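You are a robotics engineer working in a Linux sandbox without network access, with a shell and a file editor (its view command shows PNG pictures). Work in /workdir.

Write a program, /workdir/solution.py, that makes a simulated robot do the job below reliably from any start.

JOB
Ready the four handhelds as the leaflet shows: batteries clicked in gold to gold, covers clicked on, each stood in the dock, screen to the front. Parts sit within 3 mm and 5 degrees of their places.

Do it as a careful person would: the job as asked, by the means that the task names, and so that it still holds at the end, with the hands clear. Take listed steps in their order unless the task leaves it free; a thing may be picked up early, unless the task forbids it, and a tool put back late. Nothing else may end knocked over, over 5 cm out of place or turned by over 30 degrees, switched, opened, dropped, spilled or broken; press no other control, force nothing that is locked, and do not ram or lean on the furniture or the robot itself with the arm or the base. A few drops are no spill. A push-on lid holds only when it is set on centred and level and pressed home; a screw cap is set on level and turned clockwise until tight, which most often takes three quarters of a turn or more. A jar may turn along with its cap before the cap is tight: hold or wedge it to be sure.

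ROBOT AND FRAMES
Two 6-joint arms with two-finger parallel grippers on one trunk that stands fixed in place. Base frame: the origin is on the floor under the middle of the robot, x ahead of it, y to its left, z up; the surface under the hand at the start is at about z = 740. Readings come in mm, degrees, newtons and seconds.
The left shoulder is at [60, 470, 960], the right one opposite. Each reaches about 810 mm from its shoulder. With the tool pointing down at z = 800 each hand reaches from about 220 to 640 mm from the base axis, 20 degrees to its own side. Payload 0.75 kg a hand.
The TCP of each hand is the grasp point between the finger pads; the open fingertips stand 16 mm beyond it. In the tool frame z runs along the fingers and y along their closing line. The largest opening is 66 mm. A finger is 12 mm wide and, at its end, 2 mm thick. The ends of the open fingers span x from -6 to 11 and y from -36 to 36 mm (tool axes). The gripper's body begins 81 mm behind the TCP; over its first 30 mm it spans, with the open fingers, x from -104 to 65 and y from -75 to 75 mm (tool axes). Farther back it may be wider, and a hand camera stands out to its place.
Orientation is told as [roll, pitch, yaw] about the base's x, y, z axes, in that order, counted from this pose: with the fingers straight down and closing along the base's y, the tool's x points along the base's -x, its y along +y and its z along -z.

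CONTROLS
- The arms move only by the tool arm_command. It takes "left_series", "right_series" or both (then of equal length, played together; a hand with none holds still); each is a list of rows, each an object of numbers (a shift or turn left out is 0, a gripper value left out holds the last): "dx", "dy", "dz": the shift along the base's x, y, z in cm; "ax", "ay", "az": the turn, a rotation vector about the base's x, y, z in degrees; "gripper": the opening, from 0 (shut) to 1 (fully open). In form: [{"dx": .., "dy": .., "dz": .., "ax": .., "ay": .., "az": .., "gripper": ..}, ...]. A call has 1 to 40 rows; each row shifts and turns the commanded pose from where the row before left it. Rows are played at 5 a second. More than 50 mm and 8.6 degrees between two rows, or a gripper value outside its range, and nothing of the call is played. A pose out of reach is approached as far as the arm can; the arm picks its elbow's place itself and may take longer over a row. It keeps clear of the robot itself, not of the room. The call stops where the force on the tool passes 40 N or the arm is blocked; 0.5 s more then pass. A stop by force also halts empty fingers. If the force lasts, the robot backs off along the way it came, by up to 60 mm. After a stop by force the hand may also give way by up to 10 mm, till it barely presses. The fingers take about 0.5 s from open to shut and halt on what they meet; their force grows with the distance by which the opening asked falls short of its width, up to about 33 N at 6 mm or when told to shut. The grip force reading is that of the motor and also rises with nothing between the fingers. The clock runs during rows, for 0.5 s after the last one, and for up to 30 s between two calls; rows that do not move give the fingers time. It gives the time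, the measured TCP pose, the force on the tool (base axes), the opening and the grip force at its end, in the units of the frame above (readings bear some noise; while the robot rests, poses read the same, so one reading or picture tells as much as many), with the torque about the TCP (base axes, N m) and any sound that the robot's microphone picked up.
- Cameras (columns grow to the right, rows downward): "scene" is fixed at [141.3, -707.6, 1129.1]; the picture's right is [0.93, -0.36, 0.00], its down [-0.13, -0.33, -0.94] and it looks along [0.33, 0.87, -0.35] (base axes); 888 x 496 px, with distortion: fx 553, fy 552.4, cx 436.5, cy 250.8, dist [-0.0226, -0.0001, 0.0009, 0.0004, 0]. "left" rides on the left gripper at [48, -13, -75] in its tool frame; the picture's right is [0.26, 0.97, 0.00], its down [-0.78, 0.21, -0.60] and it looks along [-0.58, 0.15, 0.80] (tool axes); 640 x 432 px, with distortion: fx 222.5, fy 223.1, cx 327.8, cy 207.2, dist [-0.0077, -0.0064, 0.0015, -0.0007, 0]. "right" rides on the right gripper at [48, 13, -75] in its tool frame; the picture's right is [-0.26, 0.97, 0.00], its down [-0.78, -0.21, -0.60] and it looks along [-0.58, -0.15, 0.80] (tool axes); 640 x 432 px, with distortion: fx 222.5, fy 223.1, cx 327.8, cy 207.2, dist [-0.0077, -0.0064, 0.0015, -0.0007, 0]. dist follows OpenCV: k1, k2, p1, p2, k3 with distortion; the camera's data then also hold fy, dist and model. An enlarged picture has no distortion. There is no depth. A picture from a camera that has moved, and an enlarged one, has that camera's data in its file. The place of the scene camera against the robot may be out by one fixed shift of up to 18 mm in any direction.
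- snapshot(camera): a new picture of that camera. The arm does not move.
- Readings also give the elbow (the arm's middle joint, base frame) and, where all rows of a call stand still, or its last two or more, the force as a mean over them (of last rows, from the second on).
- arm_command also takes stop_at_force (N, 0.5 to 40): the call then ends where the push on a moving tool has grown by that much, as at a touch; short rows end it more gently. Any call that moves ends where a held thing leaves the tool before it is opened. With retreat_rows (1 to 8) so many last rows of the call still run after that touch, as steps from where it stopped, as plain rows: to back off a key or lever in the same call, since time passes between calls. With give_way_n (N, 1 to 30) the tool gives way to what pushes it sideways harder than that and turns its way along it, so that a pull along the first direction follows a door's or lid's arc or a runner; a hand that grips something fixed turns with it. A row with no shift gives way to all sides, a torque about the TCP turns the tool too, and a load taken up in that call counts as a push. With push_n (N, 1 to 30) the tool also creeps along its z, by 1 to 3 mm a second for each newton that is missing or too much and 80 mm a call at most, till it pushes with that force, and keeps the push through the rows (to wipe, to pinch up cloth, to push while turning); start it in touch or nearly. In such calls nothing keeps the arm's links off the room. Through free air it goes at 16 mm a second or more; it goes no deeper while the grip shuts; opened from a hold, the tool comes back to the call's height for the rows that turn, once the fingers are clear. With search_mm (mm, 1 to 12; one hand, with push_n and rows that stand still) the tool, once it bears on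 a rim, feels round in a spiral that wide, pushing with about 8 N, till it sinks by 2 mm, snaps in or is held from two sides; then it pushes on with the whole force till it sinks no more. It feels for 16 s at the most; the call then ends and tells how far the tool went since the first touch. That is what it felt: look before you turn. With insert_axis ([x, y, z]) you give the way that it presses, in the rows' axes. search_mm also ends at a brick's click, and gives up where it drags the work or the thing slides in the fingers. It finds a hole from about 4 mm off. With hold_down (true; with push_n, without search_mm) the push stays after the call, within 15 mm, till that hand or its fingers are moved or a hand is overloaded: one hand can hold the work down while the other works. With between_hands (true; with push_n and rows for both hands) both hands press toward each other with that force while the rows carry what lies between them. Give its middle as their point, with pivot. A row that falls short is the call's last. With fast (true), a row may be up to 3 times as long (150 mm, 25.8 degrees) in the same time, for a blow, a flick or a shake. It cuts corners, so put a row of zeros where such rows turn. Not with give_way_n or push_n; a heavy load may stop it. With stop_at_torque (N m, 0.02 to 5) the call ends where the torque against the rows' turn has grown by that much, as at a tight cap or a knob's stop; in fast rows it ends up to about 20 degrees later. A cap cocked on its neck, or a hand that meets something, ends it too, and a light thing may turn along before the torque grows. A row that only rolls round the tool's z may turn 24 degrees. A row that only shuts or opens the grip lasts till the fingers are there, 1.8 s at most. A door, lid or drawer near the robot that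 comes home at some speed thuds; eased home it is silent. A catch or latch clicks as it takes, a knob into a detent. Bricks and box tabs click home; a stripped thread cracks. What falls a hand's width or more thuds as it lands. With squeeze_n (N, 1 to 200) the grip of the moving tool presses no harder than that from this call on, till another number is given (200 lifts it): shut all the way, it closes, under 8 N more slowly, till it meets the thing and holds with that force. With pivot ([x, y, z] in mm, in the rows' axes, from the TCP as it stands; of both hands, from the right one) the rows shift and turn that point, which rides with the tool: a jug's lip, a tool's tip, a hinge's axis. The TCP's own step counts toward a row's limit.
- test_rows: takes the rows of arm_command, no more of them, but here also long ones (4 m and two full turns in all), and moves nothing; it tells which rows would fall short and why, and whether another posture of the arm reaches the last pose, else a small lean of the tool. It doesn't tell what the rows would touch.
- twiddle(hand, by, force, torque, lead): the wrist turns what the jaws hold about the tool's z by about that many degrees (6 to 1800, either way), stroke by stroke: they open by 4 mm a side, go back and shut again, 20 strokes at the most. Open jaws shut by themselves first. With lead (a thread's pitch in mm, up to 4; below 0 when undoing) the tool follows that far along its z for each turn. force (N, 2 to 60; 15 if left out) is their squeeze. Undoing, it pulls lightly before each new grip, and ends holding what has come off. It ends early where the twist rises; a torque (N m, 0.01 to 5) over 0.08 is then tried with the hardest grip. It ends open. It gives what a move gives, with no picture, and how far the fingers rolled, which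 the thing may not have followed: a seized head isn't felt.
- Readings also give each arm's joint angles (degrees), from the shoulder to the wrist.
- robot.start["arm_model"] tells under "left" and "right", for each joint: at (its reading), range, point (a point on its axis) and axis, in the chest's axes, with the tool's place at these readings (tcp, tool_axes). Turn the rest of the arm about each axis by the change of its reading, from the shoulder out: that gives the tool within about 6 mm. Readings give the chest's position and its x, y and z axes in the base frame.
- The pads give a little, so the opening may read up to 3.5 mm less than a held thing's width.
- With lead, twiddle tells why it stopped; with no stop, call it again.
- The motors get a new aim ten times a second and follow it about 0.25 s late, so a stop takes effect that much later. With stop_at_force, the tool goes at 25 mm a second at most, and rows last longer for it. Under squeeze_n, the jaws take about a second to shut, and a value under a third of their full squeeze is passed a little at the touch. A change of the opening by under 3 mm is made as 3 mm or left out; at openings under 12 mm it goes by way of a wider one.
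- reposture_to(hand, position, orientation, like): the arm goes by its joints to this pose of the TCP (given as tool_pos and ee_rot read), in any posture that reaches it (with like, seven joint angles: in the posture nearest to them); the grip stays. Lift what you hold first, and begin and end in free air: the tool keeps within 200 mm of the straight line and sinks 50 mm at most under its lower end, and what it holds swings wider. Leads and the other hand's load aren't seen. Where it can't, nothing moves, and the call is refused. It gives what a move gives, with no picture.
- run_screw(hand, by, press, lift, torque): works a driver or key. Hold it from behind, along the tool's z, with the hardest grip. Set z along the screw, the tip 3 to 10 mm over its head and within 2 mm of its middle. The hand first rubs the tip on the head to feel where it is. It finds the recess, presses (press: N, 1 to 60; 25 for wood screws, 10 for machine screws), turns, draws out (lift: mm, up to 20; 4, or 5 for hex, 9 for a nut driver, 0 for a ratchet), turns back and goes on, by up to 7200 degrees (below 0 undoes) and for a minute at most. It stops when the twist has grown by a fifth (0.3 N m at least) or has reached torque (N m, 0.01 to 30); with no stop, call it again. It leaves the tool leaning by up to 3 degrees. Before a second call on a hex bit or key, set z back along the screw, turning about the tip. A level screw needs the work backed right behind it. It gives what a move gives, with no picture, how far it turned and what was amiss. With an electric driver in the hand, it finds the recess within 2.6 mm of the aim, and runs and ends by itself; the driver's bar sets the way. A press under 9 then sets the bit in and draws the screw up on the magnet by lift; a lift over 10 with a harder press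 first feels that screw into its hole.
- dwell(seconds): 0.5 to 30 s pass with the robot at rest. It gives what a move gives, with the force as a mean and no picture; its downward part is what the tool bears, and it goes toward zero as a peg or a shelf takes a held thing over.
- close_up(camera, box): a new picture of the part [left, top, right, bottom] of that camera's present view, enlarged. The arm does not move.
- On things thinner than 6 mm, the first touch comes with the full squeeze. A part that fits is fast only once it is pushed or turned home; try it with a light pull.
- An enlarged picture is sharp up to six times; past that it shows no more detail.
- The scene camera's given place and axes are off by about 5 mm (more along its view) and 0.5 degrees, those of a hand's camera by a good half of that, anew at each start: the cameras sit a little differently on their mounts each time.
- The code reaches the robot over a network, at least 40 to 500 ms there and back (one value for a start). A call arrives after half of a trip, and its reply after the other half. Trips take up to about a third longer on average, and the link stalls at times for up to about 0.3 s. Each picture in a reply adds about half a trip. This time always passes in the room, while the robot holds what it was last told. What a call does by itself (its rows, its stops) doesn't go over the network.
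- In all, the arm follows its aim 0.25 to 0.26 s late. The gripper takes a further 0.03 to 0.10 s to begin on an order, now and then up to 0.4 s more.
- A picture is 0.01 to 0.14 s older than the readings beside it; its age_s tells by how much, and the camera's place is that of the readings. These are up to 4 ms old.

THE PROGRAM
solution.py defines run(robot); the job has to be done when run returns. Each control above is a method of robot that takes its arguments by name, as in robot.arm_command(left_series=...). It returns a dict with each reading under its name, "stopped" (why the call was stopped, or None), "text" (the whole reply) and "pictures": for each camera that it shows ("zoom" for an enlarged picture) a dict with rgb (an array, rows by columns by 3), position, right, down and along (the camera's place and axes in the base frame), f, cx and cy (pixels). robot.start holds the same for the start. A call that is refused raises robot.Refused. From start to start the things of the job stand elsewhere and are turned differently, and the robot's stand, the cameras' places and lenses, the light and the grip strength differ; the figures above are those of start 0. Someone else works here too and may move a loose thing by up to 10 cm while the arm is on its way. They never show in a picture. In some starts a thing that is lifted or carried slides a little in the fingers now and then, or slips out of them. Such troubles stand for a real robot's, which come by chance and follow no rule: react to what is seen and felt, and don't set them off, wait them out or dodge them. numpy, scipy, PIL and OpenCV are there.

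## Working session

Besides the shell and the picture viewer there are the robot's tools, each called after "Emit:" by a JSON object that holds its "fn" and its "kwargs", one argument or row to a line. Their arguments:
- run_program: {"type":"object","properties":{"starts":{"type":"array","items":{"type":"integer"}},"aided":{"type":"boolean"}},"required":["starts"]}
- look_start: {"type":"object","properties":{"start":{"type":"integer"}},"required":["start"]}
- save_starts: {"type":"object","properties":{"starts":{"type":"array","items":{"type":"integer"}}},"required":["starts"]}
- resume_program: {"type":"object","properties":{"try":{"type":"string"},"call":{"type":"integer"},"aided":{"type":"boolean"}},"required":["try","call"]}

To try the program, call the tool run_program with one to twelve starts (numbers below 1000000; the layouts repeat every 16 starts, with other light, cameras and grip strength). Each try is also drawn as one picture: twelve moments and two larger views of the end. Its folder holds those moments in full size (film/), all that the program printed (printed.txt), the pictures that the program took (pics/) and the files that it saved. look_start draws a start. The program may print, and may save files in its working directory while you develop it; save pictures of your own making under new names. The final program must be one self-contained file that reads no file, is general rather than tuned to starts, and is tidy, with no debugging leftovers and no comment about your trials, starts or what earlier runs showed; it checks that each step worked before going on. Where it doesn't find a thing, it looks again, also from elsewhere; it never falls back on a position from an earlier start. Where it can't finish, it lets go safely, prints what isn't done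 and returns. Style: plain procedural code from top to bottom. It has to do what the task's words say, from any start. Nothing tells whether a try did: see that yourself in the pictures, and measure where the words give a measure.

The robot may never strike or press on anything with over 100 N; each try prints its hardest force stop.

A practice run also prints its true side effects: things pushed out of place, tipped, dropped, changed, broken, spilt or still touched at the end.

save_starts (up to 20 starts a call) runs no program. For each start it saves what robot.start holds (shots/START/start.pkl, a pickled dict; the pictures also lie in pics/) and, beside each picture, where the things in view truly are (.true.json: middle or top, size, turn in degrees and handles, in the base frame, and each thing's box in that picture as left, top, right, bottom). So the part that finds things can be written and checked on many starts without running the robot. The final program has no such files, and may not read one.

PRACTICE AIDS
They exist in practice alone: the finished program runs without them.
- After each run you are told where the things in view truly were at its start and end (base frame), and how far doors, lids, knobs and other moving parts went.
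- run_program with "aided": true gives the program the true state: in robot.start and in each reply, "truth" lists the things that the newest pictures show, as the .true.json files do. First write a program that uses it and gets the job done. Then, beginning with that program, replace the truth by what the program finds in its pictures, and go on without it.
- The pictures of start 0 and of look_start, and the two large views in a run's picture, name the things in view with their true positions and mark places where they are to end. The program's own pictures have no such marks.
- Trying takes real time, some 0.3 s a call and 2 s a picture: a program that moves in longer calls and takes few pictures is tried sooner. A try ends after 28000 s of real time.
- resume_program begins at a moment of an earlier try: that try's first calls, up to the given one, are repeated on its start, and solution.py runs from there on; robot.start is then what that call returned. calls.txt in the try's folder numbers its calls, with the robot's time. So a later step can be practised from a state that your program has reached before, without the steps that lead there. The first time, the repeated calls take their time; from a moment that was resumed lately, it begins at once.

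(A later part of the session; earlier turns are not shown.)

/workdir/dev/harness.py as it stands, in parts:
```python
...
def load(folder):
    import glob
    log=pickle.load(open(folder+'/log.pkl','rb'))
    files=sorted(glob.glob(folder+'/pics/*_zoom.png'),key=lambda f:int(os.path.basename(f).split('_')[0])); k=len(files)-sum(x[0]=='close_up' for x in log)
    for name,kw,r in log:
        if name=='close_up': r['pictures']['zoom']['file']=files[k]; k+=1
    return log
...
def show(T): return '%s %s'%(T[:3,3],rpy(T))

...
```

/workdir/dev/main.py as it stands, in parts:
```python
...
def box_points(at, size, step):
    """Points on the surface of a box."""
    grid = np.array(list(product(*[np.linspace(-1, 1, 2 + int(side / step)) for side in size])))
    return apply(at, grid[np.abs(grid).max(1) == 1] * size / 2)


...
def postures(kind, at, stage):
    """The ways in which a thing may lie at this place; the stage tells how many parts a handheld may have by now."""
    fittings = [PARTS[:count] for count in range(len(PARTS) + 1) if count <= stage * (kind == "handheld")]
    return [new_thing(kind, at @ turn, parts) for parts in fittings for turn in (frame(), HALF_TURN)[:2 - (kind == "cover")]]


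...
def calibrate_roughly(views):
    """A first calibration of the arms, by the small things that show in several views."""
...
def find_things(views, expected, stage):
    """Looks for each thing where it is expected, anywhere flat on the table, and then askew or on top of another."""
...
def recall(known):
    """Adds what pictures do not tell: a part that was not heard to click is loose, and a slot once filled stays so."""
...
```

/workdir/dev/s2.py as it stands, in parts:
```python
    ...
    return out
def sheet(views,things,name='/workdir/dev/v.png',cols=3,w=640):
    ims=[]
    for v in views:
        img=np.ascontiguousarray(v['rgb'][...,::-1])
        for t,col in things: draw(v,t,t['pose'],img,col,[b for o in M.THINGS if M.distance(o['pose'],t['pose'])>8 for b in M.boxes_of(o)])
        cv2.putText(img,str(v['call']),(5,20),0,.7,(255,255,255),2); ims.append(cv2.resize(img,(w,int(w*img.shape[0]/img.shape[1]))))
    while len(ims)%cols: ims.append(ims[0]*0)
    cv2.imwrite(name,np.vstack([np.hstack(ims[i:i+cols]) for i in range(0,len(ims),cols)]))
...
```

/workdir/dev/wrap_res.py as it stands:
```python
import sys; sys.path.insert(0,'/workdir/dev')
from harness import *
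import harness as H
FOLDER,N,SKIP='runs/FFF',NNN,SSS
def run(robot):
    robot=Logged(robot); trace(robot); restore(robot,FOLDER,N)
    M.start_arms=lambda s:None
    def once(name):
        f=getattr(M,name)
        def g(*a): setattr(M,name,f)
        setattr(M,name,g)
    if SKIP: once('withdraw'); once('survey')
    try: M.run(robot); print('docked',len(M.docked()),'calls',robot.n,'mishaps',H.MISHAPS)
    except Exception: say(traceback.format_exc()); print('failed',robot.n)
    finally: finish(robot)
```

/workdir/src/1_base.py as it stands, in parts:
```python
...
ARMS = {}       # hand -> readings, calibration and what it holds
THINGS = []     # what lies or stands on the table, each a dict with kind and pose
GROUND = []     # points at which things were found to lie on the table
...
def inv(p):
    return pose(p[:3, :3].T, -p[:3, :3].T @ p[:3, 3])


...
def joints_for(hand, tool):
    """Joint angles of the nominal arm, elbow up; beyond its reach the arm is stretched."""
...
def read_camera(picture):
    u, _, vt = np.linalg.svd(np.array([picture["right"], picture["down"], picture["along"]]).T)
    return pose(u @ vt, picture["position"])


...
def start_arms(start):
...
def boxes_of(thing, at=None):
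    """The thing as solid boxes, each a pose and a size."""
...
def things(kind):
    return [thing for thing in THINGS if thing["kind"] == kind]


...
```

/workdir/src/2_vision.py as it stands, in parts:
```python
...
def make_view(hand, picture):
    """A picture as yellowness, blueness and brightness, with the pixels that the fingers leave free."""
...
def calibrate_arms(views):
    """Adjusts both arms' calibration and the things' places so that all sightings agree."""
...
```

Emit:
{"fn": "run_program", "kwargs": {
  "starts": [97,99,102,103,104,107,110,111]
}}

```text
start 97: the program ran to its end; ended at 1272 s after 1033 calls; force stops 0; side effects: none; picture: runs/038_start97/film.png
truly, at the start (base frame, mm): charging dock middle [492.0, -13.0, 771.0], turned -98.0 degrees; handheld middle [283.0, 168.0, 750.0], turned -82.0 degrees; handheld middle [268.0, 69.0, 750.0], turned -97.0 degrees; handheld middle [267.0, -26.0, 750.0], turned -99.0 degrees; handheld middle [310.0, -139.0, 750.0], turned -91.0 degrees; battery middle [468.0, 310.0, 747.0], turned -147.0 degrees; battery cover middle [229.0, -252.0, 746.0], turned -73.0 degrees; battery middle [244.0, 254.0, 747.0], turned 115.0 degrees; battery cover middle [252.0, -338.0, 746.0], turned -74.0 degrees; battery middle [284.0, 331.0, 747.0], turned 124.0 degrees; battery cover middle [348.0, -226.0, 746.0], turned -89.0 degrees; battery middle [274.0, 429.0, 747.0], turned -49.0 degrees; battery cover middle [487.0, -328.0, 746.0], turned 40.0 degrees; leaflet middle [731.0, 87.0, 873.0], turned -78.0 degrees
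truly, at the end (base frame, mm): charging dock middle [492.0, -13.0, 771.0], turned -98.0 degrees; handheld middle [501.0, -59.0, 838.0], turned 82.0 degrees; handheld middle [489.0, -147.0, 838.0], turned 82.0 degrees; handheld middle [513.0, 29.0, 838.0], turned 82.0 degrees; handheld middle [524.0, 116.0, 838.0], turned 82.0 degrees; battery middle [526.0, 27.0, 841.0], turned 82.0 degrees; battery middle [514.0, -60.0, 841.0], turned 82.0 degrees; battery middle [537.0, 114.0, 841.0], turned 82.0 degrees; battery cover middle [542.0, 114.0, 840.0], turned -98.0 degrees; battery middle [502.0, -149.0, 841.0], turned 82.0 degrees; battery cover middle [506.0, -149.0, 840.0], turned 82.0 degrees
Looking the table over again: the left hand was stopped: stopped in row 6 (left hand): the held thing left the tool; the commanded pose is now the measured one.

start 99: the program ran to its end; ended at 1429 s after 1144 calls; force stops 0; side effects: none; picture: runs/038_start99/film.png
truly, at the start (base frame, mm): charging dock middle [534.0, -3.0, 771.0], turned -93.0 degrees; handheld middle [306.0, 141.0, 750.0], turned -61.0 degrees; handheld middle [339.0, 21.0, 750.0], turned -96.0 degrees; handheld middle [322.0, -69.0, 750.0], turned -87.0 degrees; handheld middle [354.0, -158.0, 750.0], turned 87.0 degrees; battery middle [283.0, 270.0, 747.0], turned 81.0 degrees; battery cover middle [269.0, -293.0, 746.0], turned 106.0 degrees; battery middle [345.0, 492.0, 747.0], turned -159.0 degrees; battery cover middle [340.0, -395.0, 746.0], turned -75.0 degrees; battery middle [559.0, 463.0, 747.0], turned 93.0 degrees; battery cover middle [522.0, -251.0, 746.0], turned -77.0 degrees; battery middle [429.0, 273.0, 747.0], turned 137.0 degrees; battery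 cover middle [431.0, -325.0, 746.0], turned -84.0 degrees
truly, at the end (base frame, mm): charging dock middle [534.0, -3.0, 771.0], turned -93.0 degrees; handheld middle [541.0, -137.0, 838.0], turned 87.0 degrees; handheld middle [547.0, -49.0, 838.0], turned 87.0 degrees; handheld middle [552.0, 39.0, 838.0], turned 87.0 degrees; handheld middle [557.0, 127.0, 838.0], turned 87.0 degrees; battery middle [565.0, 39.0, 841.0], turned 87.0 degrees; battery cover middle [564.0, -50.0, 840.0], turned 87.0 degrees; battery middle [555.0, -138.0, 841.0], turned 87.0 degrees; battery cover middle [574.0, 126.0, 840.0], turned -93.0 degrees; battery middle [560.0, -50.0, 841.0], turned 87.0 degrees; battery cover middle [559.0, -138.0, 840.0], turned -93.0 degrees; battery middle [570.0, 126.0, 841.0], turned 87.0 degrees; battery cover middle [569.0, 38.0, 840.0], turned -93.0 degrees
Looking the table over again: the left hand did not get hold of the battery.

start 102: the program ran to its end; ended at 1128 s after 923 calls; force stops 0; side effects: none; picture: runs/038_start102/film.png
truly, at the start (base frame, mm): charging dock middle [544.0, 43.0, 771.0], turned -103.0 degrees; handheld middle [329.0, 202.0, 750.0], turned -112.0 degrees; handheld middle [305.0, 56.0, 750.0], turned -89.0 degrees; handheld middle [348.0, -35.0, 750.0], turned -91.0 degrees; handheld middle [346.0, -112.0, 750.0], turned -91.0 degrees; battery middle [256.0, 326.0, 747.0], turned 13.0 degrees; battery cover middle [283.0, -225.0, 746.0], turned 94.0 degrees; battery middle [421.0, 497.0, 747.0], turned -75.0 degrees; battery cover middle [312.0, -324.0, 746.0], turned -75.0 degrees; battery middle [633.0, 302.0, 747.0], turned 84.0 degrees; battery cover middle [377.0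, -218.0, 746.0], turned -94.0 degrees; battery middle [369.0, 329.0, 747.0], turned -180.0 degrees; battery cover middle [478.0, -209.0, 746.0], turned -56.0 degrees
truly, at the end (base frame, mm): charging dock middle [544.0, 43.0, 771.0], turned -103.0 degrees; handheld middle [529.0, -89.0, 838.0], turned 77.0 degrees; handheld middle [549.0, -3.0, 838.0], turned 77.0 degrees; handheld middle [589.0, 169.0, 838.0], turned 77.0 degrees; handheld middle [569.0, 83.0, 838.0], turned 77.0 degrees; battery middle [602.0, 165.0, 841.0], turned 77.0 degrees; battery cover middle [566.0, -7.0, 840.0], turned 77.0 degrees; battery middle [562.0, -7.0, 841.0], turned 77.0 degrees; battery cover middle [606.0, 165.0, 840.0], turned -103.0 degrees; battery middle [542.0, -92.0, 841.0], turned 77.0 degrees; battery cover middle [586.0, 79.0, 840.0], turned -103.0 degrees; battery middle [582.0, 80.0, 841.0], turned 77.0 degrees; battery cover middle [546.0, -93.0, 840.0], turned -103.0 degrees

start 103: the program ran to its end; ended at 1547 s after 967 calls; force stops 0; side effects: none; picture: runs/038_start103/film.png
truly, at the start (base frame, mm): charging dock middle [536.0, 6.0, 771.0], turned -103.0 degrees; handheld middle [299.0, 143.0, 750.0], turned -85.0 degrees; handheld middle [325.0, 11.0, 750.0], turned -95.0 degrees; handheld middle [317.0, -70.0, 750.0], turned -90.0 degrees; handheld middle [328.0, -156.0, 750.0], turned -96.0 degrees; battery middle [526.0, 388.0, 747.0], turned -149.0 degrees; battery cover middle [300.0, -296.0, 746.0], turned -99.0 degrees; battery middle [299.0, 361.0, 747.0], turned 27.0 degrees; battery cover middle [316.0, -422.0, 746.0], turned -63.0 degrees; battery middle [438.0, 264.0, 747.0], turned 129.0 degrees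; battery cover middle [560.0, -255.0, 746.0], turned -96.0 degrees; battery middle [322.0, 213.0, 747.0], turned 83.0 degrees; battery cover middle [555.0, -391.0, 746.0], turned -91.0 degrees
truly, at the end (base frame, mm): charging dock middle [536.0, 6.0, 771.0], turned -103.0 degrees; handheld middle [520.0, -127.0, 838.0], turned 77.0 degrees; handheld middle [541.0, -40.0, 838.0], turned 77.0 degrees; handheld middle [580.0, 131.0, 838.0], turned 77.0 degrees; handheld middle [560.0, 45.0, 838.0], turned 77.0 degrees; battery middle [573.0, 42.0, 841.0], turned 77.0 degrees; battery cover middle [597.0, 127.0, 840.0], turned -103.0 degrees; battery middle [533.0, -130.0, 841.0], turned 77.0 degrees; battery cover middle [537.0, -131.0, 840.0], turned -103.0 degrees; battery middle [553.0, -43.0, 841.0], turned 77.0 degrees; battery middle [593.0, 128.0, 841.0], turned 77.0 degrees

start 104: the program ran to its end; ended at 1953 s after 1283 calls; force stops 0; side effects: none; picture: runs/038_start104/film.png
truly, at the start (base frame, mm): charging dock middle [475.0, -6.0, 771.0], turned -95.0 degrees; handheld middle [299.0, 232.0, 750.0], turned -97.0 degrees; handheld middle [272.0, 91.0, 750.0], turned -70.0 degrees; handheld middle [312.0, -35.0, 750.0], turned -88.0 degrees; handheld middle [264.0, -143.0, 750.0], turned -87.0 degrees; battery middle [316.0, 324.0, 747.0], turned -142.0 degrees; battery cover middle [242.0, -241.0, 746.0], turned -91.0 degrees; battery middle [205.0, 376.0, 747.0], turned 37.0 degrees; battery cover middle [265.0, -356.0, 746.0], turned -100.0 degrees; battery middle [516.0, 252.0, 747.0], turned -174.0 degrees; battery cover middle [416.0, -252.0, 746.0], turned -101.0 degrees; battery middle [409.0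, 533.0, 747.0], turned 56.0 degrees; battery cover middle [391.0, -364.0, 746.0], turned -114.0 degrees; leaflet middle [704.0, 92.0, 873.0], turned -84.0 degrees
truly, at the end (base frame, mm): charging dock middle [477.0, -6.0, 771.0], turned -96.0 degrees; handheld middle [478.0, -139.0, 838.0], turned 84.0 degrees; handheld middle [272.0, 91.0, 750.0], turned -70.0 degrees; handheld middle [453.0, 241.0, 750.0], turned -78.0 degrees; handheld middle [507.0, 123.0, 838.0], turned 84.0 degrees; battery middle [492.0, -141.0, 841.0], turned 84.0 degrees; battery cover middle [355.0, -104.0, 746.0], turned -144.0 degrees; battery middle [520.0, 122.0, 841.0], turned 84.0 degrees; battery cover middle [496.0, -141.0, 840.0], turned -96.0 degrees; battery middle [278.0, 93.0, 762.0], turned -70.0 degrees; battery cover middle [500.0, 206.0, 757.0], turned 101.0 degrees; battery middle [459.0, 242.0, 762.0], turned -78.0 degrees; battery cover middle [524.0, 121.0, 840.0], turned -96.0 degrees
Looking the table over again: the right hand was stopped: stopped in row 15 (right hand): the held thing left the tool; the commanded pose is now the measured one.
Looking the table over again: the handheld is not where it was.
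Looking the table over again: the handheld is not where it was.
Looking the table over again: the left hand did not get hold of the cover.
Looking the table over again: the handheld is not where it was.
Not done: 2 of the handhelds have no cover clicked in.
Not done: 2 of the handhelds do not stand in the dock.

start 107: the program ran to its end; ended at 1196 s after 1058 calls; force stops 0; side effects: none; picture: runs/038_start107/film.png
truly, at the start (base frame, mm): charging dock middle [539.0, 2.0, 771.0], turned -103.0 degrees; handheld middle [337.0, 159.0, 750.0], turned -91.0 degrees; handheld middle [326.0, 79.0, 750.0], turned -89.0 degrees; handheld middle [305.0, -32.0, 750.0], turned -82.0 degrees; handheld middle [352.0, -118.0, 750.0], turned -90.0 degrees; battery middle [387.0, 519.0, 747.0], turned -71.0 degrees; battery cover middle [307.0, -229.0, 746.0], turned -83.0 degrees; battery middle [359.0, 377.0, 747.0], turned -90.0 degrees; battery cover middle [279.0, -359.0, 746.0], turned -98.0 degrees; battery middle [487.0, 345.0, 747.0], turned 139.0 degrees; battery cover middle [455.0, -252.0, 746.0], turned -78.0 degrees; battery middle [456.0, 261.0, 747.0], turned 25.0 degrees; battery cover middle [371.0, -343.0, 746.0], turned 39.0 degrees
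truly, at the end (base frame, mm): charging dock middle [539.0, 2.0, 771.0], turned -103.0 degrees; handheld middle [525.0, -131.0, 838.0], turned 77.0 degrees; handheld middle [544.0, -44.0, 838.0], turned 77.0 degrees; handheld middle [563.0, 42.0, 838.0], turned 77.0 degrees; handheld middle [582.0, 128.0, 838.0], turned 77.0 degrees; battery middle [576.0, 39.0, 841.0], turned 77.0 degrees; battery cover middle [580.0, 38.0, 840.0], turned -103.0 degrees; battery middle [538.0, -134.0, 841.0], turned 77.0 degrees; battery cover middle [542.0, -135.0, 840.0], turned -103.0 degrees; battery cover middle [599.0, 124.0, 840.0], turned -103.0 degrees; battery middle [595.0, 125.0, 841.0], turned 77.0 degrees; battery cover middle [561.0, -48.0, 840.0], turned 77.0 degrees
Looking the table over again: the cover is not where it was.

start 110: the program ran to its end; ended at 1362 s after 948 calls; force stops 0; side effects: none; picture: runs/038_start110/film.png
truly, at the start (base frame, mm): charging dock middle [485.0, 69.0, 771.0], turned -91.0 degrees; handheld middle [321.0, 301.0, 750.0], turned -121.0 degrees; handheld middle [302.0, 140.0, 750.0], turned -104.0 degrees; handheld middle [335.0, 12.0, 750.0], turned -95.0 degrees; handheld middle [321.0, -67.0, 750.0], turned -90.0 degrees; battery middle [364.0, 463.0, 747.0], turned -118.0 degrees; battery cover middle [250.0, -160.0, 746.0], turned 49.0 degrees; battery middle [280.0, 476.0, 747.0], turned 24.0 degrees; battery cover middle [395.0, -367.0, 746.0], turned -90.0 degrees; battery middle [591.0, 326.0, 747.0], turned 162.0 degrees; battery cover middle [474.0, -249.0, 746.0], turned -80.0 degrees; battery middle [483.0, 387.0, 747.0], turned 16.0 degrees; battery cover middle [372.0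, -279.0, 746.0], turned -93.0 degrees
truly, at the end (base frame, mm): charging dock middle [485.0, 69.0, 771.0], turned -91.0 degrees; handheld middle [498.0, -64.0, 838.0], turned 89.0 degrees; handheld middle [499.0, 24.0, 838.0], turned 89.0 degrees; handheld middle [500.0, 113.0, 838.0], turned 89.0 degrees; handheld middle [502.0, 201.0, 838.0], turned 89.0 degrees; battery middle [512.0, 24.0, 841.0], turned 89.0 degrees; battery cover middle [518.0, 112.0, 840.0], turned 89.0 degrees; battery middle [515.0, 201.0, 841.0], turned 89.0 degrees; battery cover middle [517.0, 24.0, 840.0], turned -91.0 degrees; battery middle [514.0, 112.0, 841.0], turned 89.0 degrees; battery cover middle [519.0, 201.0, 840.0], turned -91.0 degrees; battery cover middle [515.0, -64.0, 840.0], turned -91.0 degrees

start 111: the program ran to its end; ended at 1303 s after 967 calls; force stops 0; side effects: none; picture: runs/038_start111/film.png
truly, at the start (base frame, mm): charging dock middle [490.0, -78.0, 771.0], turned -86.0 degrees; handheld middle [331.0, 121.0, 750.0], turned -98.0 degrees; handheld middle [311.0, 27.0, 750.0], turned -92.0 degrees; handheld middle [299.0, -62.0, 750.0], turned -82.0 degrees; handheld middle [262.0, -178.0, 750.0], turned -87.0 degrees; battery middle [475.0, 175.0, 747.0], turned -43.0 degrees; battery cover middle [261.0, -278.0, 746.0], turned -99.0 degrees; battery middle [303.0, 390.0, 747.0], turned 138.0 degrees; battery cover middle [231.0, -397.0, 746.0], turned 130.0 degrees; battery middle [299.0, 277.0, 747.0], turned 14.0 degrees; battery cover middle [358.0, -311.0, 746.0], turned 118.0 degrees; battery middle [622.0, 292.0, 747.0], turned -178.0 degrees; battery cover middle [478.0, -402.0, 746.0], turned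 -79.0 degrees; leaflet middle [709.0, -68.0, 873.0], turned -88.0 degrees
truly, at the end (base frame, mm): charging dock middle [490.0, -78.0, 771.0], turned -86.0 degrees; handheld middle [508.0, -121.0, 838.0], turned 94.0 degrees; handheld middle [515.0, -208.0, 838.0], turned 94.0 degrees; handheld middle [495.0, 55.0, 838.0], turned 94.0 degrees; handheld middle [502.0, -33.0, 838.0], turned 94.0 degrees; battery middle [521.0, -120.0, 841.0], turned 94.0 degrees; battery cover middle [512.0, 56.0, 840.0], turned 94.0 degrees; battery middle [508.0, 56.0, 841.0], turned 94.0 degrees; battery middle [528.0, -207.0, 841.0], turned 94.0 degrees; battery cover middle [519.0, -32.0, 840.0], turned 94.0 degrees; battery middle [515.0, -32.0, 841.0], turned 94.0 degrees; battery cover middle [532.0, -207.0, 840.0], turned -86.0 degrees
Looking the table over again: the cover is not where it was.
```

View /workdir/runs/038_start104/film.png

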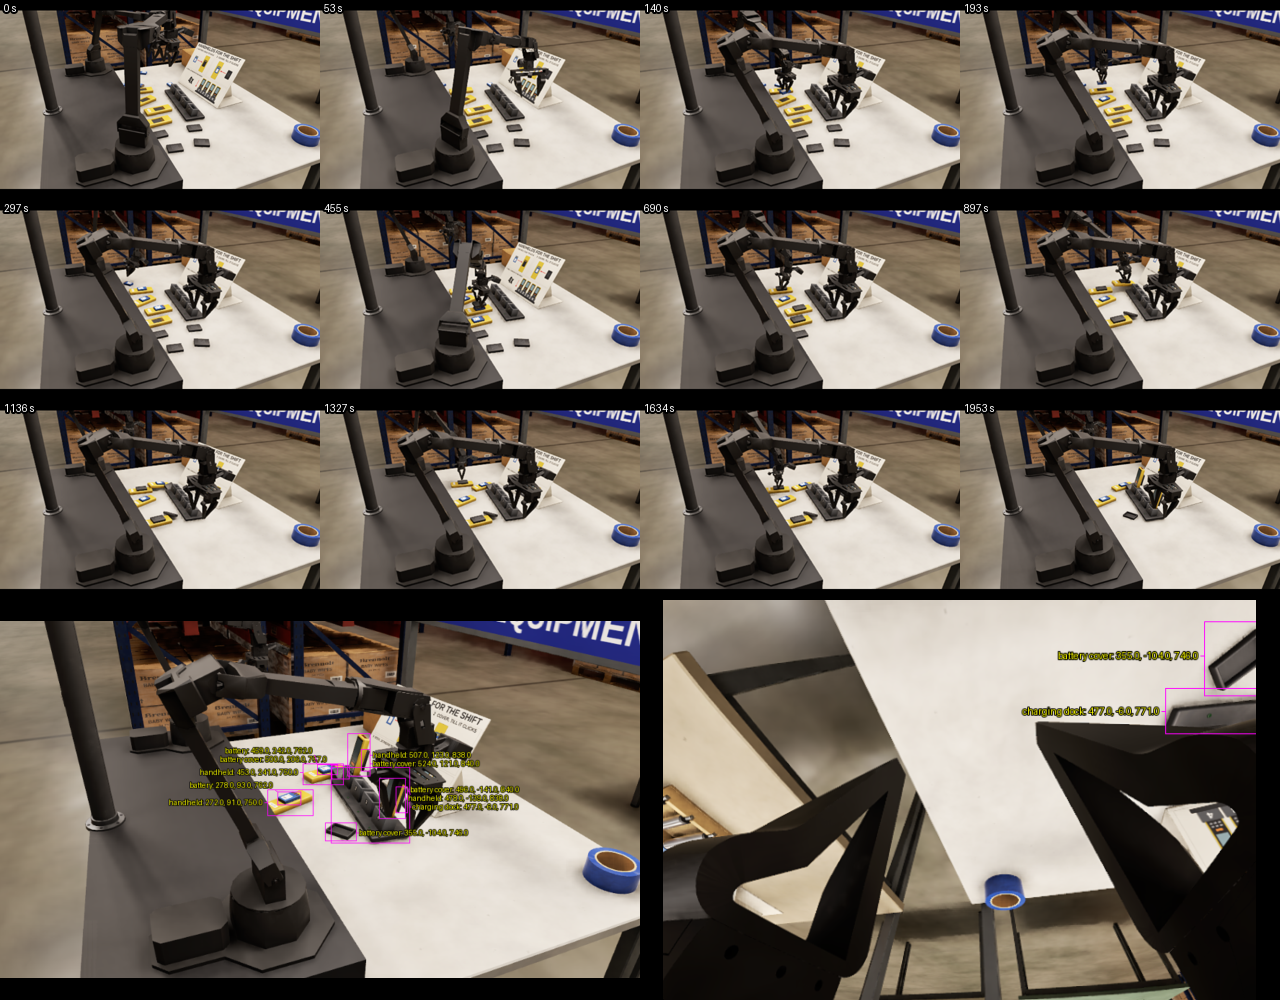

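```bash
cd /workdir && ls runs/038_start104 && ls runs/038_start104/pics | wc -l && grep -n -i "left the tool\|stopped\|snap\|thud" runs/038_start104/calls.txt | head -40; sed -n 1,5p runs/038_start104/calls.txt | cut -c1-250
```

```text
calls.txt
film
film.png
pics
printed.txt
solution.py
424
1 2.5 s arm_command
2 3.5 s reposture_to
3 4.7 s arm_command
4 7.9 s arm_command
5 8.9 s reposture_to
```

```bash
cd /workdir/runs/038_start104 && ls film; ls pics | grep png | tr '\n' ' ' | cut -c1-600; echo; cat pics/$(ls pics | grep json | sed -n 50p); echo; awk '{print $4}' calls.txt | sort | uniq -c; grep -n close_up calls.txt | awk -F'[: ]' '{printf "%d:%s ",NR,$2}' 
```

```text
00_0s.png
01_53s.png
02_140s.png
03_193s.png
04_297s.png
05_455s.png
06_690s.png
07_897s.png
08_1136s.png
09_1327s.png
10_1634s.png
11_1953s.png
000_left.png 000_right.png 000_scene.png 008_zoom.png 012_zoom.png 015_zoom.png 019_zoom.png 022_zoom.png 026_zoom.png 030_zoom.png 036_zoom.png 040_zoom.png 043_zoom.png 048_zoom.png 051_zoom.png 055_zoom.png 059_zoom.png 066_zoom.png 076_zoom.png 087_zoom.png 091_zoom.png 1000_zoom.png 1005_zoom.png 1008_zoom.png 1011_zoom.png 1015_zoom.png 1018_zoom.png 101_zoom.png 1021_zoom.png 1024_zoom.png 1029_zoom.png 1039_zoom.png 1050_zoom.png 1053_zoom.png 1088_zoom.png 1091_zoom.png 1094_zoom.png 1097_zoom.png 1100_zoom.png 1103_zoom.png 1107_zoom.png 1112_zoom.png 1115_zoom.png 1118_zoom.png 1121

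{"position": [234.0, 250.0, 856.4], "right": [0.0629, 0.9978, 0.0213], "down": [0.7786, -0.0624, 0.6245], "along": [0.6245, -0.0227, -0.7807], "f": 292.4, "cx": 186.4, "cy": 307.5, "age_s": 0.046}
    861 arm_command
    209 close_up
    209 dwell
      4 reposture_to
1:7 2:10 3:13 4:16 5:19 6:22 7:25 8:30 9:33 10:36 11:39 12:42 13:45 14:48 15:53 16:62 17:72 18:75 19:84 20:98 21:102 22:111 23:120 24:123 25:131 26:144 27:148 28:157 29:166 30:169 31:178 32:193 33:197 34:213 35:217 36:226 37:236 38:239 39:248 40:263 41:273 42:282 43:285 44:293 45:305 46:309 47:318 48:327 49:330 50:338 51:349 52:357 53:376 54:380 55:388 56:398 57:401 58:409 59:426 60:430 61:438 62:447 63:450 64:459 65:473 66:483 67:493 68:496 69:504 70:514 71:522 72:532 73:539 74:555 75:560 76:568 77:578 78:588 79:591 80:594 81:597 82:600 83:603 84:606 85:611 86:614 87:617 88:620 89:623 90:626 91:629 92:634 93:647 94:657 95:660 96:700 97:703 98:706 99:709 100:712 101:715 102:718 103:723 104:726 105:729 106:732 107:735 108:738 109:741 110:746 111:749 112:752 113:755 114:758 115:761 116:764 117:769 118:772 119:775 120:778 121:781 122:784 123:787 124:792 125:802 126:811 127:814 128:854 129:857 130:860 131:863 132:866 133:869 134:872 135:877 136:880 137:883 138:886 139:889 140:892 141:895 142:900 143:910 144:924 145:927 146:930 147:933 148:936 149:939 150:942 151:947 152:950 153:953 154:956 155:959 156:962 157:965 158:970 159:980 160:990 161:993 162:1028 163:1031 164:1034 165:1037 166:1040 167:1043 168:1046 169:1051 170:1054 171:1057 172:1060 173:1063 174:1066 175:1069 176:1074 177:1082 178:1092 179:1097 180:1108 181:1123 182:1127 183:1135 184:1149 185:1154 186:1158 187:1168 188:1177 189:1182 190:1192 191:1207 192:1211 193:1219 194:1231 195:1236 196:1241 197:1244 198:1247 199:1250 200:1253 201:1256 202:1259 203:1264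 204:1267 205:1270 206:1273 207:1276 208:1279 209:1282 
```

```bash
cd /workdir && cat > dev/sheet.py <<'P'
"""sheet.py folder i j k... (or a-b): contact sheet of the i-th close-ups"""
import sys,glob,os,cv2,numpy as np
folder='/workdir/runs/'+sys.argv[1]
files=sorted(glob.glob(folder+'/pics/*_zoom.png'),key=lambda f:int(os.path.basename(f).split('_')[0]))
calls=[l.split()[0] for l in open(folder+'/calls.txt') if 'close_up' in l][-len(files):]
idx=[]
for a in sys.argv[2:]:
    if '-' in a: x,y=map(int,a.split('-')); idx+=range(x,y+1)
    else: idx.append(int(a))
cols=2 if len(idx)<=4 else 3 if len(idx)<=9 else 4; W=1440//cols; H=W*2//3; ims=[]
for i in idx:
    im=cv2.imread(files[i-1]); im=np.clip((im/255.)**0.75*255,0,255).astype(np.uint8); im=cv2.resize(im,(W,H),interpolation=cv2.INTER_AREA)
    cv2.putText(im,'%d:%s'%(i,calls[i-1]),(4,18),0,.6,(0,0,255),2); ims.append(im)
while len(ims)%cols: ims.append(ims[0]*0)
cv2.imwrite('/workdir/dev/v.png',np.vstack([np.hstack(ims[i:i+cols]) for i in range(0,len(ims),cols)]))
P
python3 dev/sheet.py 038_start104 74-77 82 83 89 90 92-96 100 101 108
```

```text
(no output)
```

View /workdir/dev/v.png

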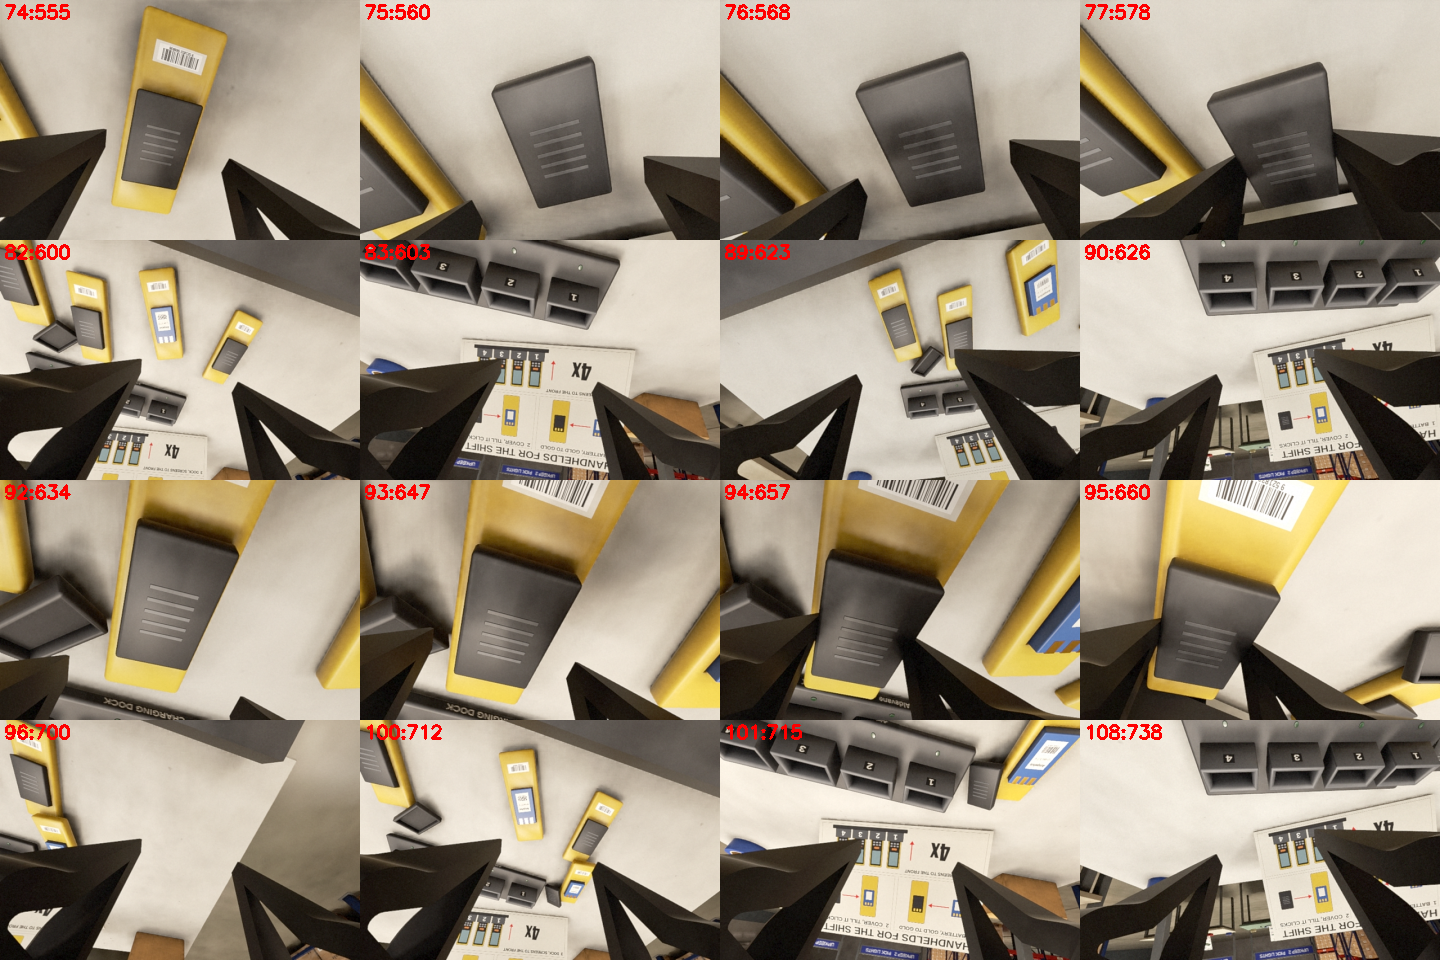

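```bash
cd /workdir && python3 dev/sheet.py 038_start104 50 52-53 56-60 63-66 70-73; python3 - <<'P'
import glob,os,json
files=sorted(glob.glob('/workdir/runs/038_start104/pics/*_zoom.json'),key=lambda f:int(os.path.basename(f).split('_')[0]))
for i in list(range(44,80))+[92,93,94,95]: print(i,[round(v) for v in json.load(open(files[i-1]))['position']],end='; ')
P
```

```text
44 [230, -139, 873]; 45 [227, -143, 895]; 46 [461, -277, 881]; 47 [461, -276, 853]; 48 [462, -277, 863]; 49 [279, -32, 902]; 50 [279, -30, 878]; 51 [277, -34, 888]; 52 [278, -32, 876]; 53 [276, -34, 893]; 54 [433, -395, 875]; 55 [430, -396, 854]; 56 [429, -397, 862]; 57 [230, -139, 900]; 58 [230, -138, 876]; 59 [228, -141, 894]; 60 [243, -340, 887]; 61 [243, -343, 867]; 62 [241, -343, 877]; 63 [334, -16, 918]; 64 [334, -14, 886]; 65 [315, -80, 925]; 66 [317, -75, 894]; 67 [316, -73, 896]; 68 [270, 219, 897]; 69 [270, 221, 876]; 70 [269, 221, 893]; 71 [269, 222, 875]; 72 [268, 222, 890]; 73 [270, 220, 879]; 74 [267, 222, 902]; 75 [309, -258, 874]; 76 [306, -259, 847]; 77 [304, -260, 856]; 78 [218, 494, 1074]; 79 [397, 516, 1066]; 92 [245, -62, 898]; 93 [251, -54, 860]; 94 [249, -51, 862]; 95 [326, 114, 881]; 
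```

View /workdir/dev/v.png

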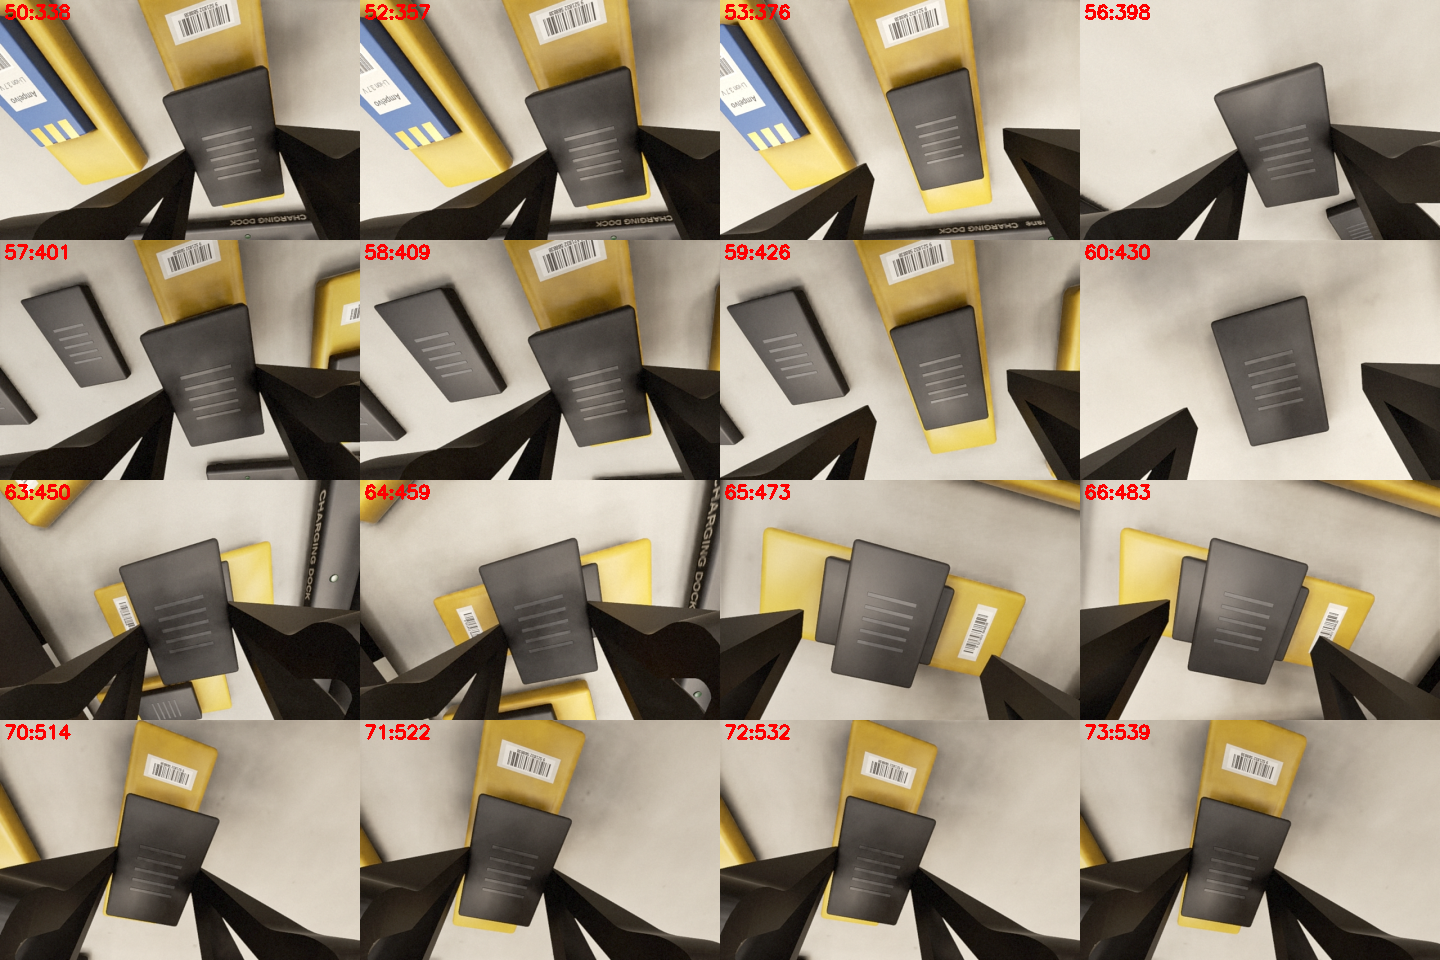

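Emit:
{"fn": "save_starts", "kwargs": {
  "starts": [104]
}}

```text
shots/104: start.pkl, pics/000_scene.true.json, pics/000_right.true.json, pics/000_left.true.json
```

```bash
cd /workdir && sed -n 80,200p dev/harness.py; cat dev/res.sh; cat dev/s3.py
```

```text
        t0=time.process_time(); find0(*a); say('found in %.0fs'%(time.process_time()-t0),[M.lacking(k) for k in M.COUNT])
        for t in M.THINGS: say('   ',t['kind'],t['parts'],t['slot'],bool(t['on']),show(t['pose']),true_of(t))
    M.find_things=find
    st0=M.stands_at
    def st(h,place,*a):
        r=st0(h,place,*a); say('  stands',r,show(M.inv(M.things('dock')[0]['pose']@place)@h['pose'])); return r
    M.stands_at=st
    for name in ('move_part','move_handheld','pick','fit_part','drag','hand_over','dock','withdraw','survey','set_down'):
        if hasattr(M,name): wrap(name)
def wrap(name):
    f=getattr(M,name)
    def g(robot,*a,**k):
        say('%s @%d t=%.0f'%(name,robot.n,robot.last['time']),*[x if isinstance(x,str) else x['kind']+str(x['pose'][:3,3]) if isinstance(x,dict) else show(x) if np.shape(x)==(4,4) else '' for x in a])
        if name in('move_part','move_handheld','withdraw','drag'): pickle.dump((M.ARMS,M.THINGS),open('state%d.pkl'%robot.n,'wb')); pickle.dump(M.GROUND,open('ground.pkl','wb'))
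        return f(robot,*a,**k)
    setattr(M,name,g)
def restore(robot,folder,n):
    A,T=pickle.load(open('/workdir/%s/state%d.pkl'%(folder,n),'rb')); M.ARMS.update(A); M.THINGS[:]=T; robot.n=n; ground(folder)
    if 'left_tool_pos' not in robot.last: robot.last=dict(robot.last,time=0)
def ground(folder):
    f='/workdir/%s/ground.pkl'%folder
    if os.path.exists(f): M.GROUND[:]=pickle.load(open(f,'rb'))
    else: M.GROUND[:]=[p[:2] for t in pickle.load(open('/workdir/%s/state34.pkl'%folder,'rb'))[1] for p in M.box_points(*M.boxes_of(t)[0],1000)]
def finish(robot):
    robot.save(); pickle.dump(FITS,open('fits.pkl','wb'))
def restore_fit(robot,folder,call):
    F=[f for f in pickle.load(open('/workdir/runs/%s/fits.pkl'%folder,'rb')) if f['view']['call']==call][-1]
    A,T,thing=F['snap']; M.ARMS.update(A); M.THINGS[:]=T; thing['pose']=F['pose']; robot.n=call
    if 'left_tool_pos' not in robot.last: robot.last=dict(robot.last,time=0)
#!/bin/bash
sed "s/FFF/$1/; s/NNN/$2/; s/SSS/${3:-True}/" /workdir/dev/wrap_res.py > /workdir/solution.py
from s2 import *
for a in sys.argv[1:]:
    folder,n,*base=a.split(':'); V=views_after('/workdir/runs/'+folder,int(n),int(base[0]) if base else 0)
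    known=M.things('handheld'); expected=list(M.THINGS); stage=max([0]+[len(h['parts'])+1 for h in known])
    if os.environ.get('BLIND'): expected=[t for t in expected if t['kind']=='dock' or t['slot'] is not None]
    t0=time.process_time(); M.find_things(V,expected,stage); M.recall(known); print(a,len(V),'%.0fs'%(time.process_time()-t0),[M.lacking(k) for k in M.COUNT])
    for t in M.THINGS: print('   ',t['kind'],len(t['parts']),t['slot'],bool(t['on']),show(t['pose']))
```

```bash
cd /workdir/dev && cat wrap_res.py; cat s2.py; cat > rp.py <<'P'
"""replay helpers for runs without a log"""
from harness import *
import glob,json
def pics(folder): return sorted(glob.glob('/workdir/runs/'+folder+'/pics/*_zoom.png'),key=lambda f:int(os.path.basename(f).split('_')[0]))
def begin(start): M.start_arms(pickle.load(open('/workdir/shots/%d/start.pkl'%start,'rb')))
def view_of(f,hand,width=66.0):
    j=json.load(open(f[:-3]+'json')); p=dict(j,rgb=cv2.imread(f)[...,::-1]); arm=M.ARMS[hand]
    arm['q']=M.joints_for(hand,M.read_camera(p)@M.inv(arm['mount'])); arm['width']=width
    v=M.make_view(hand,p); v['file']=f; return v
def survey_views(folder,first):
    F=pics(folder); return [view_of(F[first-1+k],'left' if k<7 else 'right') for k in range(14)]
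def listing():
    for t in M.THINGS: print('   ',t['kind'],len(t['parts']),t['slot'],bool(t['on']),show(t['pose']))
P
cat > r104.py <<'P'
from rp import *
begin(104); V=survey_views('038_start104',1); M.calibrate_roughly(V)
ex=[o for t in M.THINGS for o in M.postures(t['kind'],t['pose'],0)]; M.find_things(V,ex,0); M.calibrate_arms(V); listing()
M.GROUND.extend(point[:2] for thing in M.THINGS for point in M.box_points(*M.boxes_of(thing)[0], 1000))
for h in M.things('handheld'): h['parts']=['battery'] if abs(h['pose'][1,3]-91)<20 else ['battery','cover']
M.THINGS[:]=[t for t in M.THINGS if t['kind'] in('dock','handheld')]
pickle.dump((M.ARMS,M.THINGS,M.GROUND),open('r104.pkl','wb'))
V=survey_views('038_start104',78); known=M.things('handheld'); M.find_things(V,list(M.THINGS),3); listing(); M.recall(known); listing()
P
python3 r104.py
```

```text
import sys; sys.path.insert(0,'/workdir/dev')
from harness import *
import harness as H
FOLDER,N,SKIP='runs/FFF',NNN,SSS
def run(robot):
    robot=Logged(robot); trace(robot); restore(robot,FOLDER,N)
    M.start_arms=lambda s:None
    def once(name):
        f=getattr(M,name)
        def g(*a): setattr(M,name,f)
        setattr(M,name,g)
    if SKIP: once('withdraw'); once('survey')
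    try: M.run(robot); print('docked',len(M.docked()),'calls',robot.n,'mishaps',H.MISHAPS)
    except Exception: say(traceback.format_exc()); print('failed',robot.n)
    finally: finish(robot)
"""survey replay: views(folder, state_call) gives the views of the survey that follows that withdraw state"""
from harness import *
def views_after(folder,n,base=0):
    log=load(folder); A,T=pickle.load(open(folder+'/state%d.pkl'%n,'rb')); M.ARMS.clear(); M.ARMS.update(A); M.THINGS[:]=T
    ground(folder[len('/workdir/'):]); out=[]; last=None
    for i,(name,kw,r) in enumerate(log):
        if 'left_tool_pos' in r: last=r
        if i+base>n and name=='close_up':
            if kw['box']!=M.SURVEY_BOX:
                if out: break
                continue
            M.take_readings(last); p=with_rgb(r['pictures']['zoom']); v=M.make_view(kw['camera'],p); v['rgb']=p['rgb']; v['call']=i+base; out.append(v)
    return out
def sheet(views,things,name='/workdir/dev/v.png',cols=3,w=640):
    ims=[]
    for v in views:
        img=np.ascontiguousarray(v['rgb'][...,::-1])
        for t,col in things: draw(v,t,t['pose'],img,col,[b for o in M.THINGS if M.distance(o['pose'],t['pose'])>8 for b in M.boxes_of(o)])
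        cv2.putText(img,str(v['call']),(5,20),0,.7,(255,255,255),2); ims.append(cv2.resize(img,(w,int(w*img.shape[0]/img.shape[1]))))
    while len(ims)%cols: ims.append(ims[0]*0)
    cv2.imwrite(name,np.vstack([np.hstack(ims[i:i+cols]) for i in range(0,len(ims),cols)]))
if __name__=='__main__':
    V=views_after('/workdir/runs/036_start12',911,538); print(len(V))
    D=M.things('dock')[0]; old=M.things('handheld'); D['pose']=M.frame(654.8,95.5,749,yaw=-102.5)
    for known in (False,True):
        M.THINGS[:]=[D]
        hs=[M.new_thing('handheld',D['pose']@s@M.LEAN,M.PARTS,k) for k,s in enumerate(M.SLOTS)]
        if known: M.THINGS+=hs
        for h in hs:
            print(h['slot'],' '.join('%3d/%.2f'%(f['count'],f['share']) for f in [M.locate(v,h,h['pose'],M.AS_LEFT) for v in V]))
    sheet([V[k] for k in (1,2,4,5,12,13)],[(h,(0,255,0)) for h in hs])
    dock 0 None False [478.2  -8.  749. ] [  0.    0.  -94.8]
    handheld 0 None False [301.9 230.3 750. ] [  0.    0.  -96.7]
    handheld 0 None False [275.   89.3 750. ] [  0.   0. -70.]
    handheld 0 None False [315.7 -37.1 750. ] [  0.   0. -88.]
    handheld 0 None False [ 267.3 -145.6  750. ] [  0.    0.  -86.7]
    battery 0 None False [318.9 323.5 747. ] [   0.     0.  -141.5]
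    battery 0 None False [411.4 532.8 747. ] [ 0.   0.  55.9]
    battery 0 None False [519.4 250.8 747. ] [   0.     0.  -174.6]
    battery 0 None False [207.1 375.5 747. ] [ 0.   0.  36.9]
    cover 0 None False [ 421.1 -254.9  746.2] [ 0.   0.  79.2]
    cover 0 None False [ 269.7 -359.8  746.2] [ 0.   0.  80.1]
    cover 0 None False [ 246.3 -244.8  746.2] [ 0.   0.  89.5]
    cover 0 None False [ 396.6 -367.5  746.2] [ 0.   0.  65.8]
    dock 0 None False [478.5  -8.8 749. ] [  0.    0.  -94.8]
    handheld 2 None False [299.8 231.7 750. ] [  0.    0.  -96.7]
    handheld 2 None False [316.8 -40.3 750. ] [  0.    0.  -88.2]
    handheld 1 None False [274.7  89.6 750. ] [  0.   0. -70.]
    handheld 2 None False [ 267.1 -146.7  750. ] [  0.    0.  -86.8]
    dock 0 None False [478.5  -8.8 749. ] [  0.    0.  -94.8]
    handheld 2 None False [299.8 231.7 750. ] [  0.    0.  -96.7]
    handheld 2 None False [316.8 -40.3 750. ] [  0.    0.  -88.2]
    handheld 1 None False [274.7  89.6 750. ] [  0.   0. -70.]
    handheld 2 None False [ 267.1 -146.7  750. ] [  0.    0.  -86.8]
```

```bash
cd /workdir && python3 - <<'P'
import glob,pickle,os
for f in sorted(glob.glob('runs/*/log.pkl')):
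    try: log=pickle.load(open(f,'rb'))
    except Exception as e: continue
    for n,(name,kw,r) in enumerate(log):
        if r.get('stopped') and 'left the tool' in r['stopped']:
            h='left' if 'left_series' in kw else 'right'
            prev=[x[2] for x in log[:n] if h+'_tool_pos' in x[2]][-1]
            print(f[5:-8],n,len(log),h,'w',prev[h+'_grip_width'],r['stopped'][:18],'of',len(kw[h+'_series']),'from',prev[h+'_tool_pos'],'to',r[h+'_tool_pos'],[l for l in r['text'].split('\n') if 'heard' in l])
P
ls runs | wc -l; python3 - <<'P'
import json
print(json.dumps(json.load(open('/workdir/shots/104/pics/000_scene.true.json')))[:900])
P
```

```text
82
{"time_s": 0.0, "things": [{"name": "charging dock", "centre": [475.0, -6.0, 771.0], "size": [364.0, 106.0, 63.0], "yaw": -95.0, "tilt": 0, "foot_top_z": [740.0, 803.0], "box": [456, 203, 569, 308]}, {"name": "handheld", "centre": [299.0, 232.0, 750.0], "size": [56.0, 148.0, 20.0], "yaw": -97.0, "tilt": 0, "foot_top_z": [740.0, 760.0], "box": [389, 212, 426, 233]}, {"name": "handheld", "centre": [272.0, 91.0, 750.0], "size": [56.0, 148.0, 20.0], "yaw": -70.0, "tilt": 0, "foot_top_z": [740.0, 760.0], "box": [389, 234, 434, 267]}, {"name": "handheld", "centre": [312.0, -35.0, 750.0], "size": [56.0, 148.0, 20.0], "yaw": -88.0, "tilt": 0, "foot_top_z": [740.0, 760.0], "box": [399, 260, 478, 295]}, {"name": "handheld", "centre": [264.0, -143.0, 750.0], "size": [56.0, 148.0, 20.0], "yaw": -87.0, "tilt": 0, "foot_top_z": [740.0, 760.0], "box": [408, 291, 478, 327]}, {"name": "battery", "centre"Traceback (most recent call last):
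  File "<stdin>", line 5, in <module>
ValueError: too many values to unpack (expected 3)
```

```bash
cd /workdir && python3 - <<'P'
import glob,pickle,os
for f in sorted(glob.glob('runs/*/log.pkl')):
    try: log=pickle.load(open(f,'rb'))
    except Exception as e: continue
    if len(log[0])!=3: continue
    for n,(name,kw,r) in enumerate(log):
        if r.get('stopped') and 'left the tool' in r['stopped']:
            h='left' if 'left_series' in kw else 'right'
            prev=[x[2] for x in log[:n] if h+'_tool_pos' in x[2]][-1]
            print(f[5:-8],n,len(log),h,'w',prev[h+'_grip_width'],r['stopped'][:18],'of',len(kw[h+'_series']),'from',prev[h+'_tool_pos'],'to',r[h+'_tool_pos'],r[h+'_grip_width'],[l for l in r['text'].split('\n') if 'heard' in l])
P
grep -l "left the tool" runs/*/printed.txt
```

```text
runs/027_start2/printed.txt
runs/028_start11/printed.txt
runs/028_start3/printed.txt
runs/032_start9/printed.txt
runs/037_start16/printed.txt
runs/038_start104/printed.txt
runs/038_start97/printed.txtTraceback (most recent call last):
  File "<stdin>", line 7, in <module>
AttributeError: 'str' object has no attribute 'get'
```

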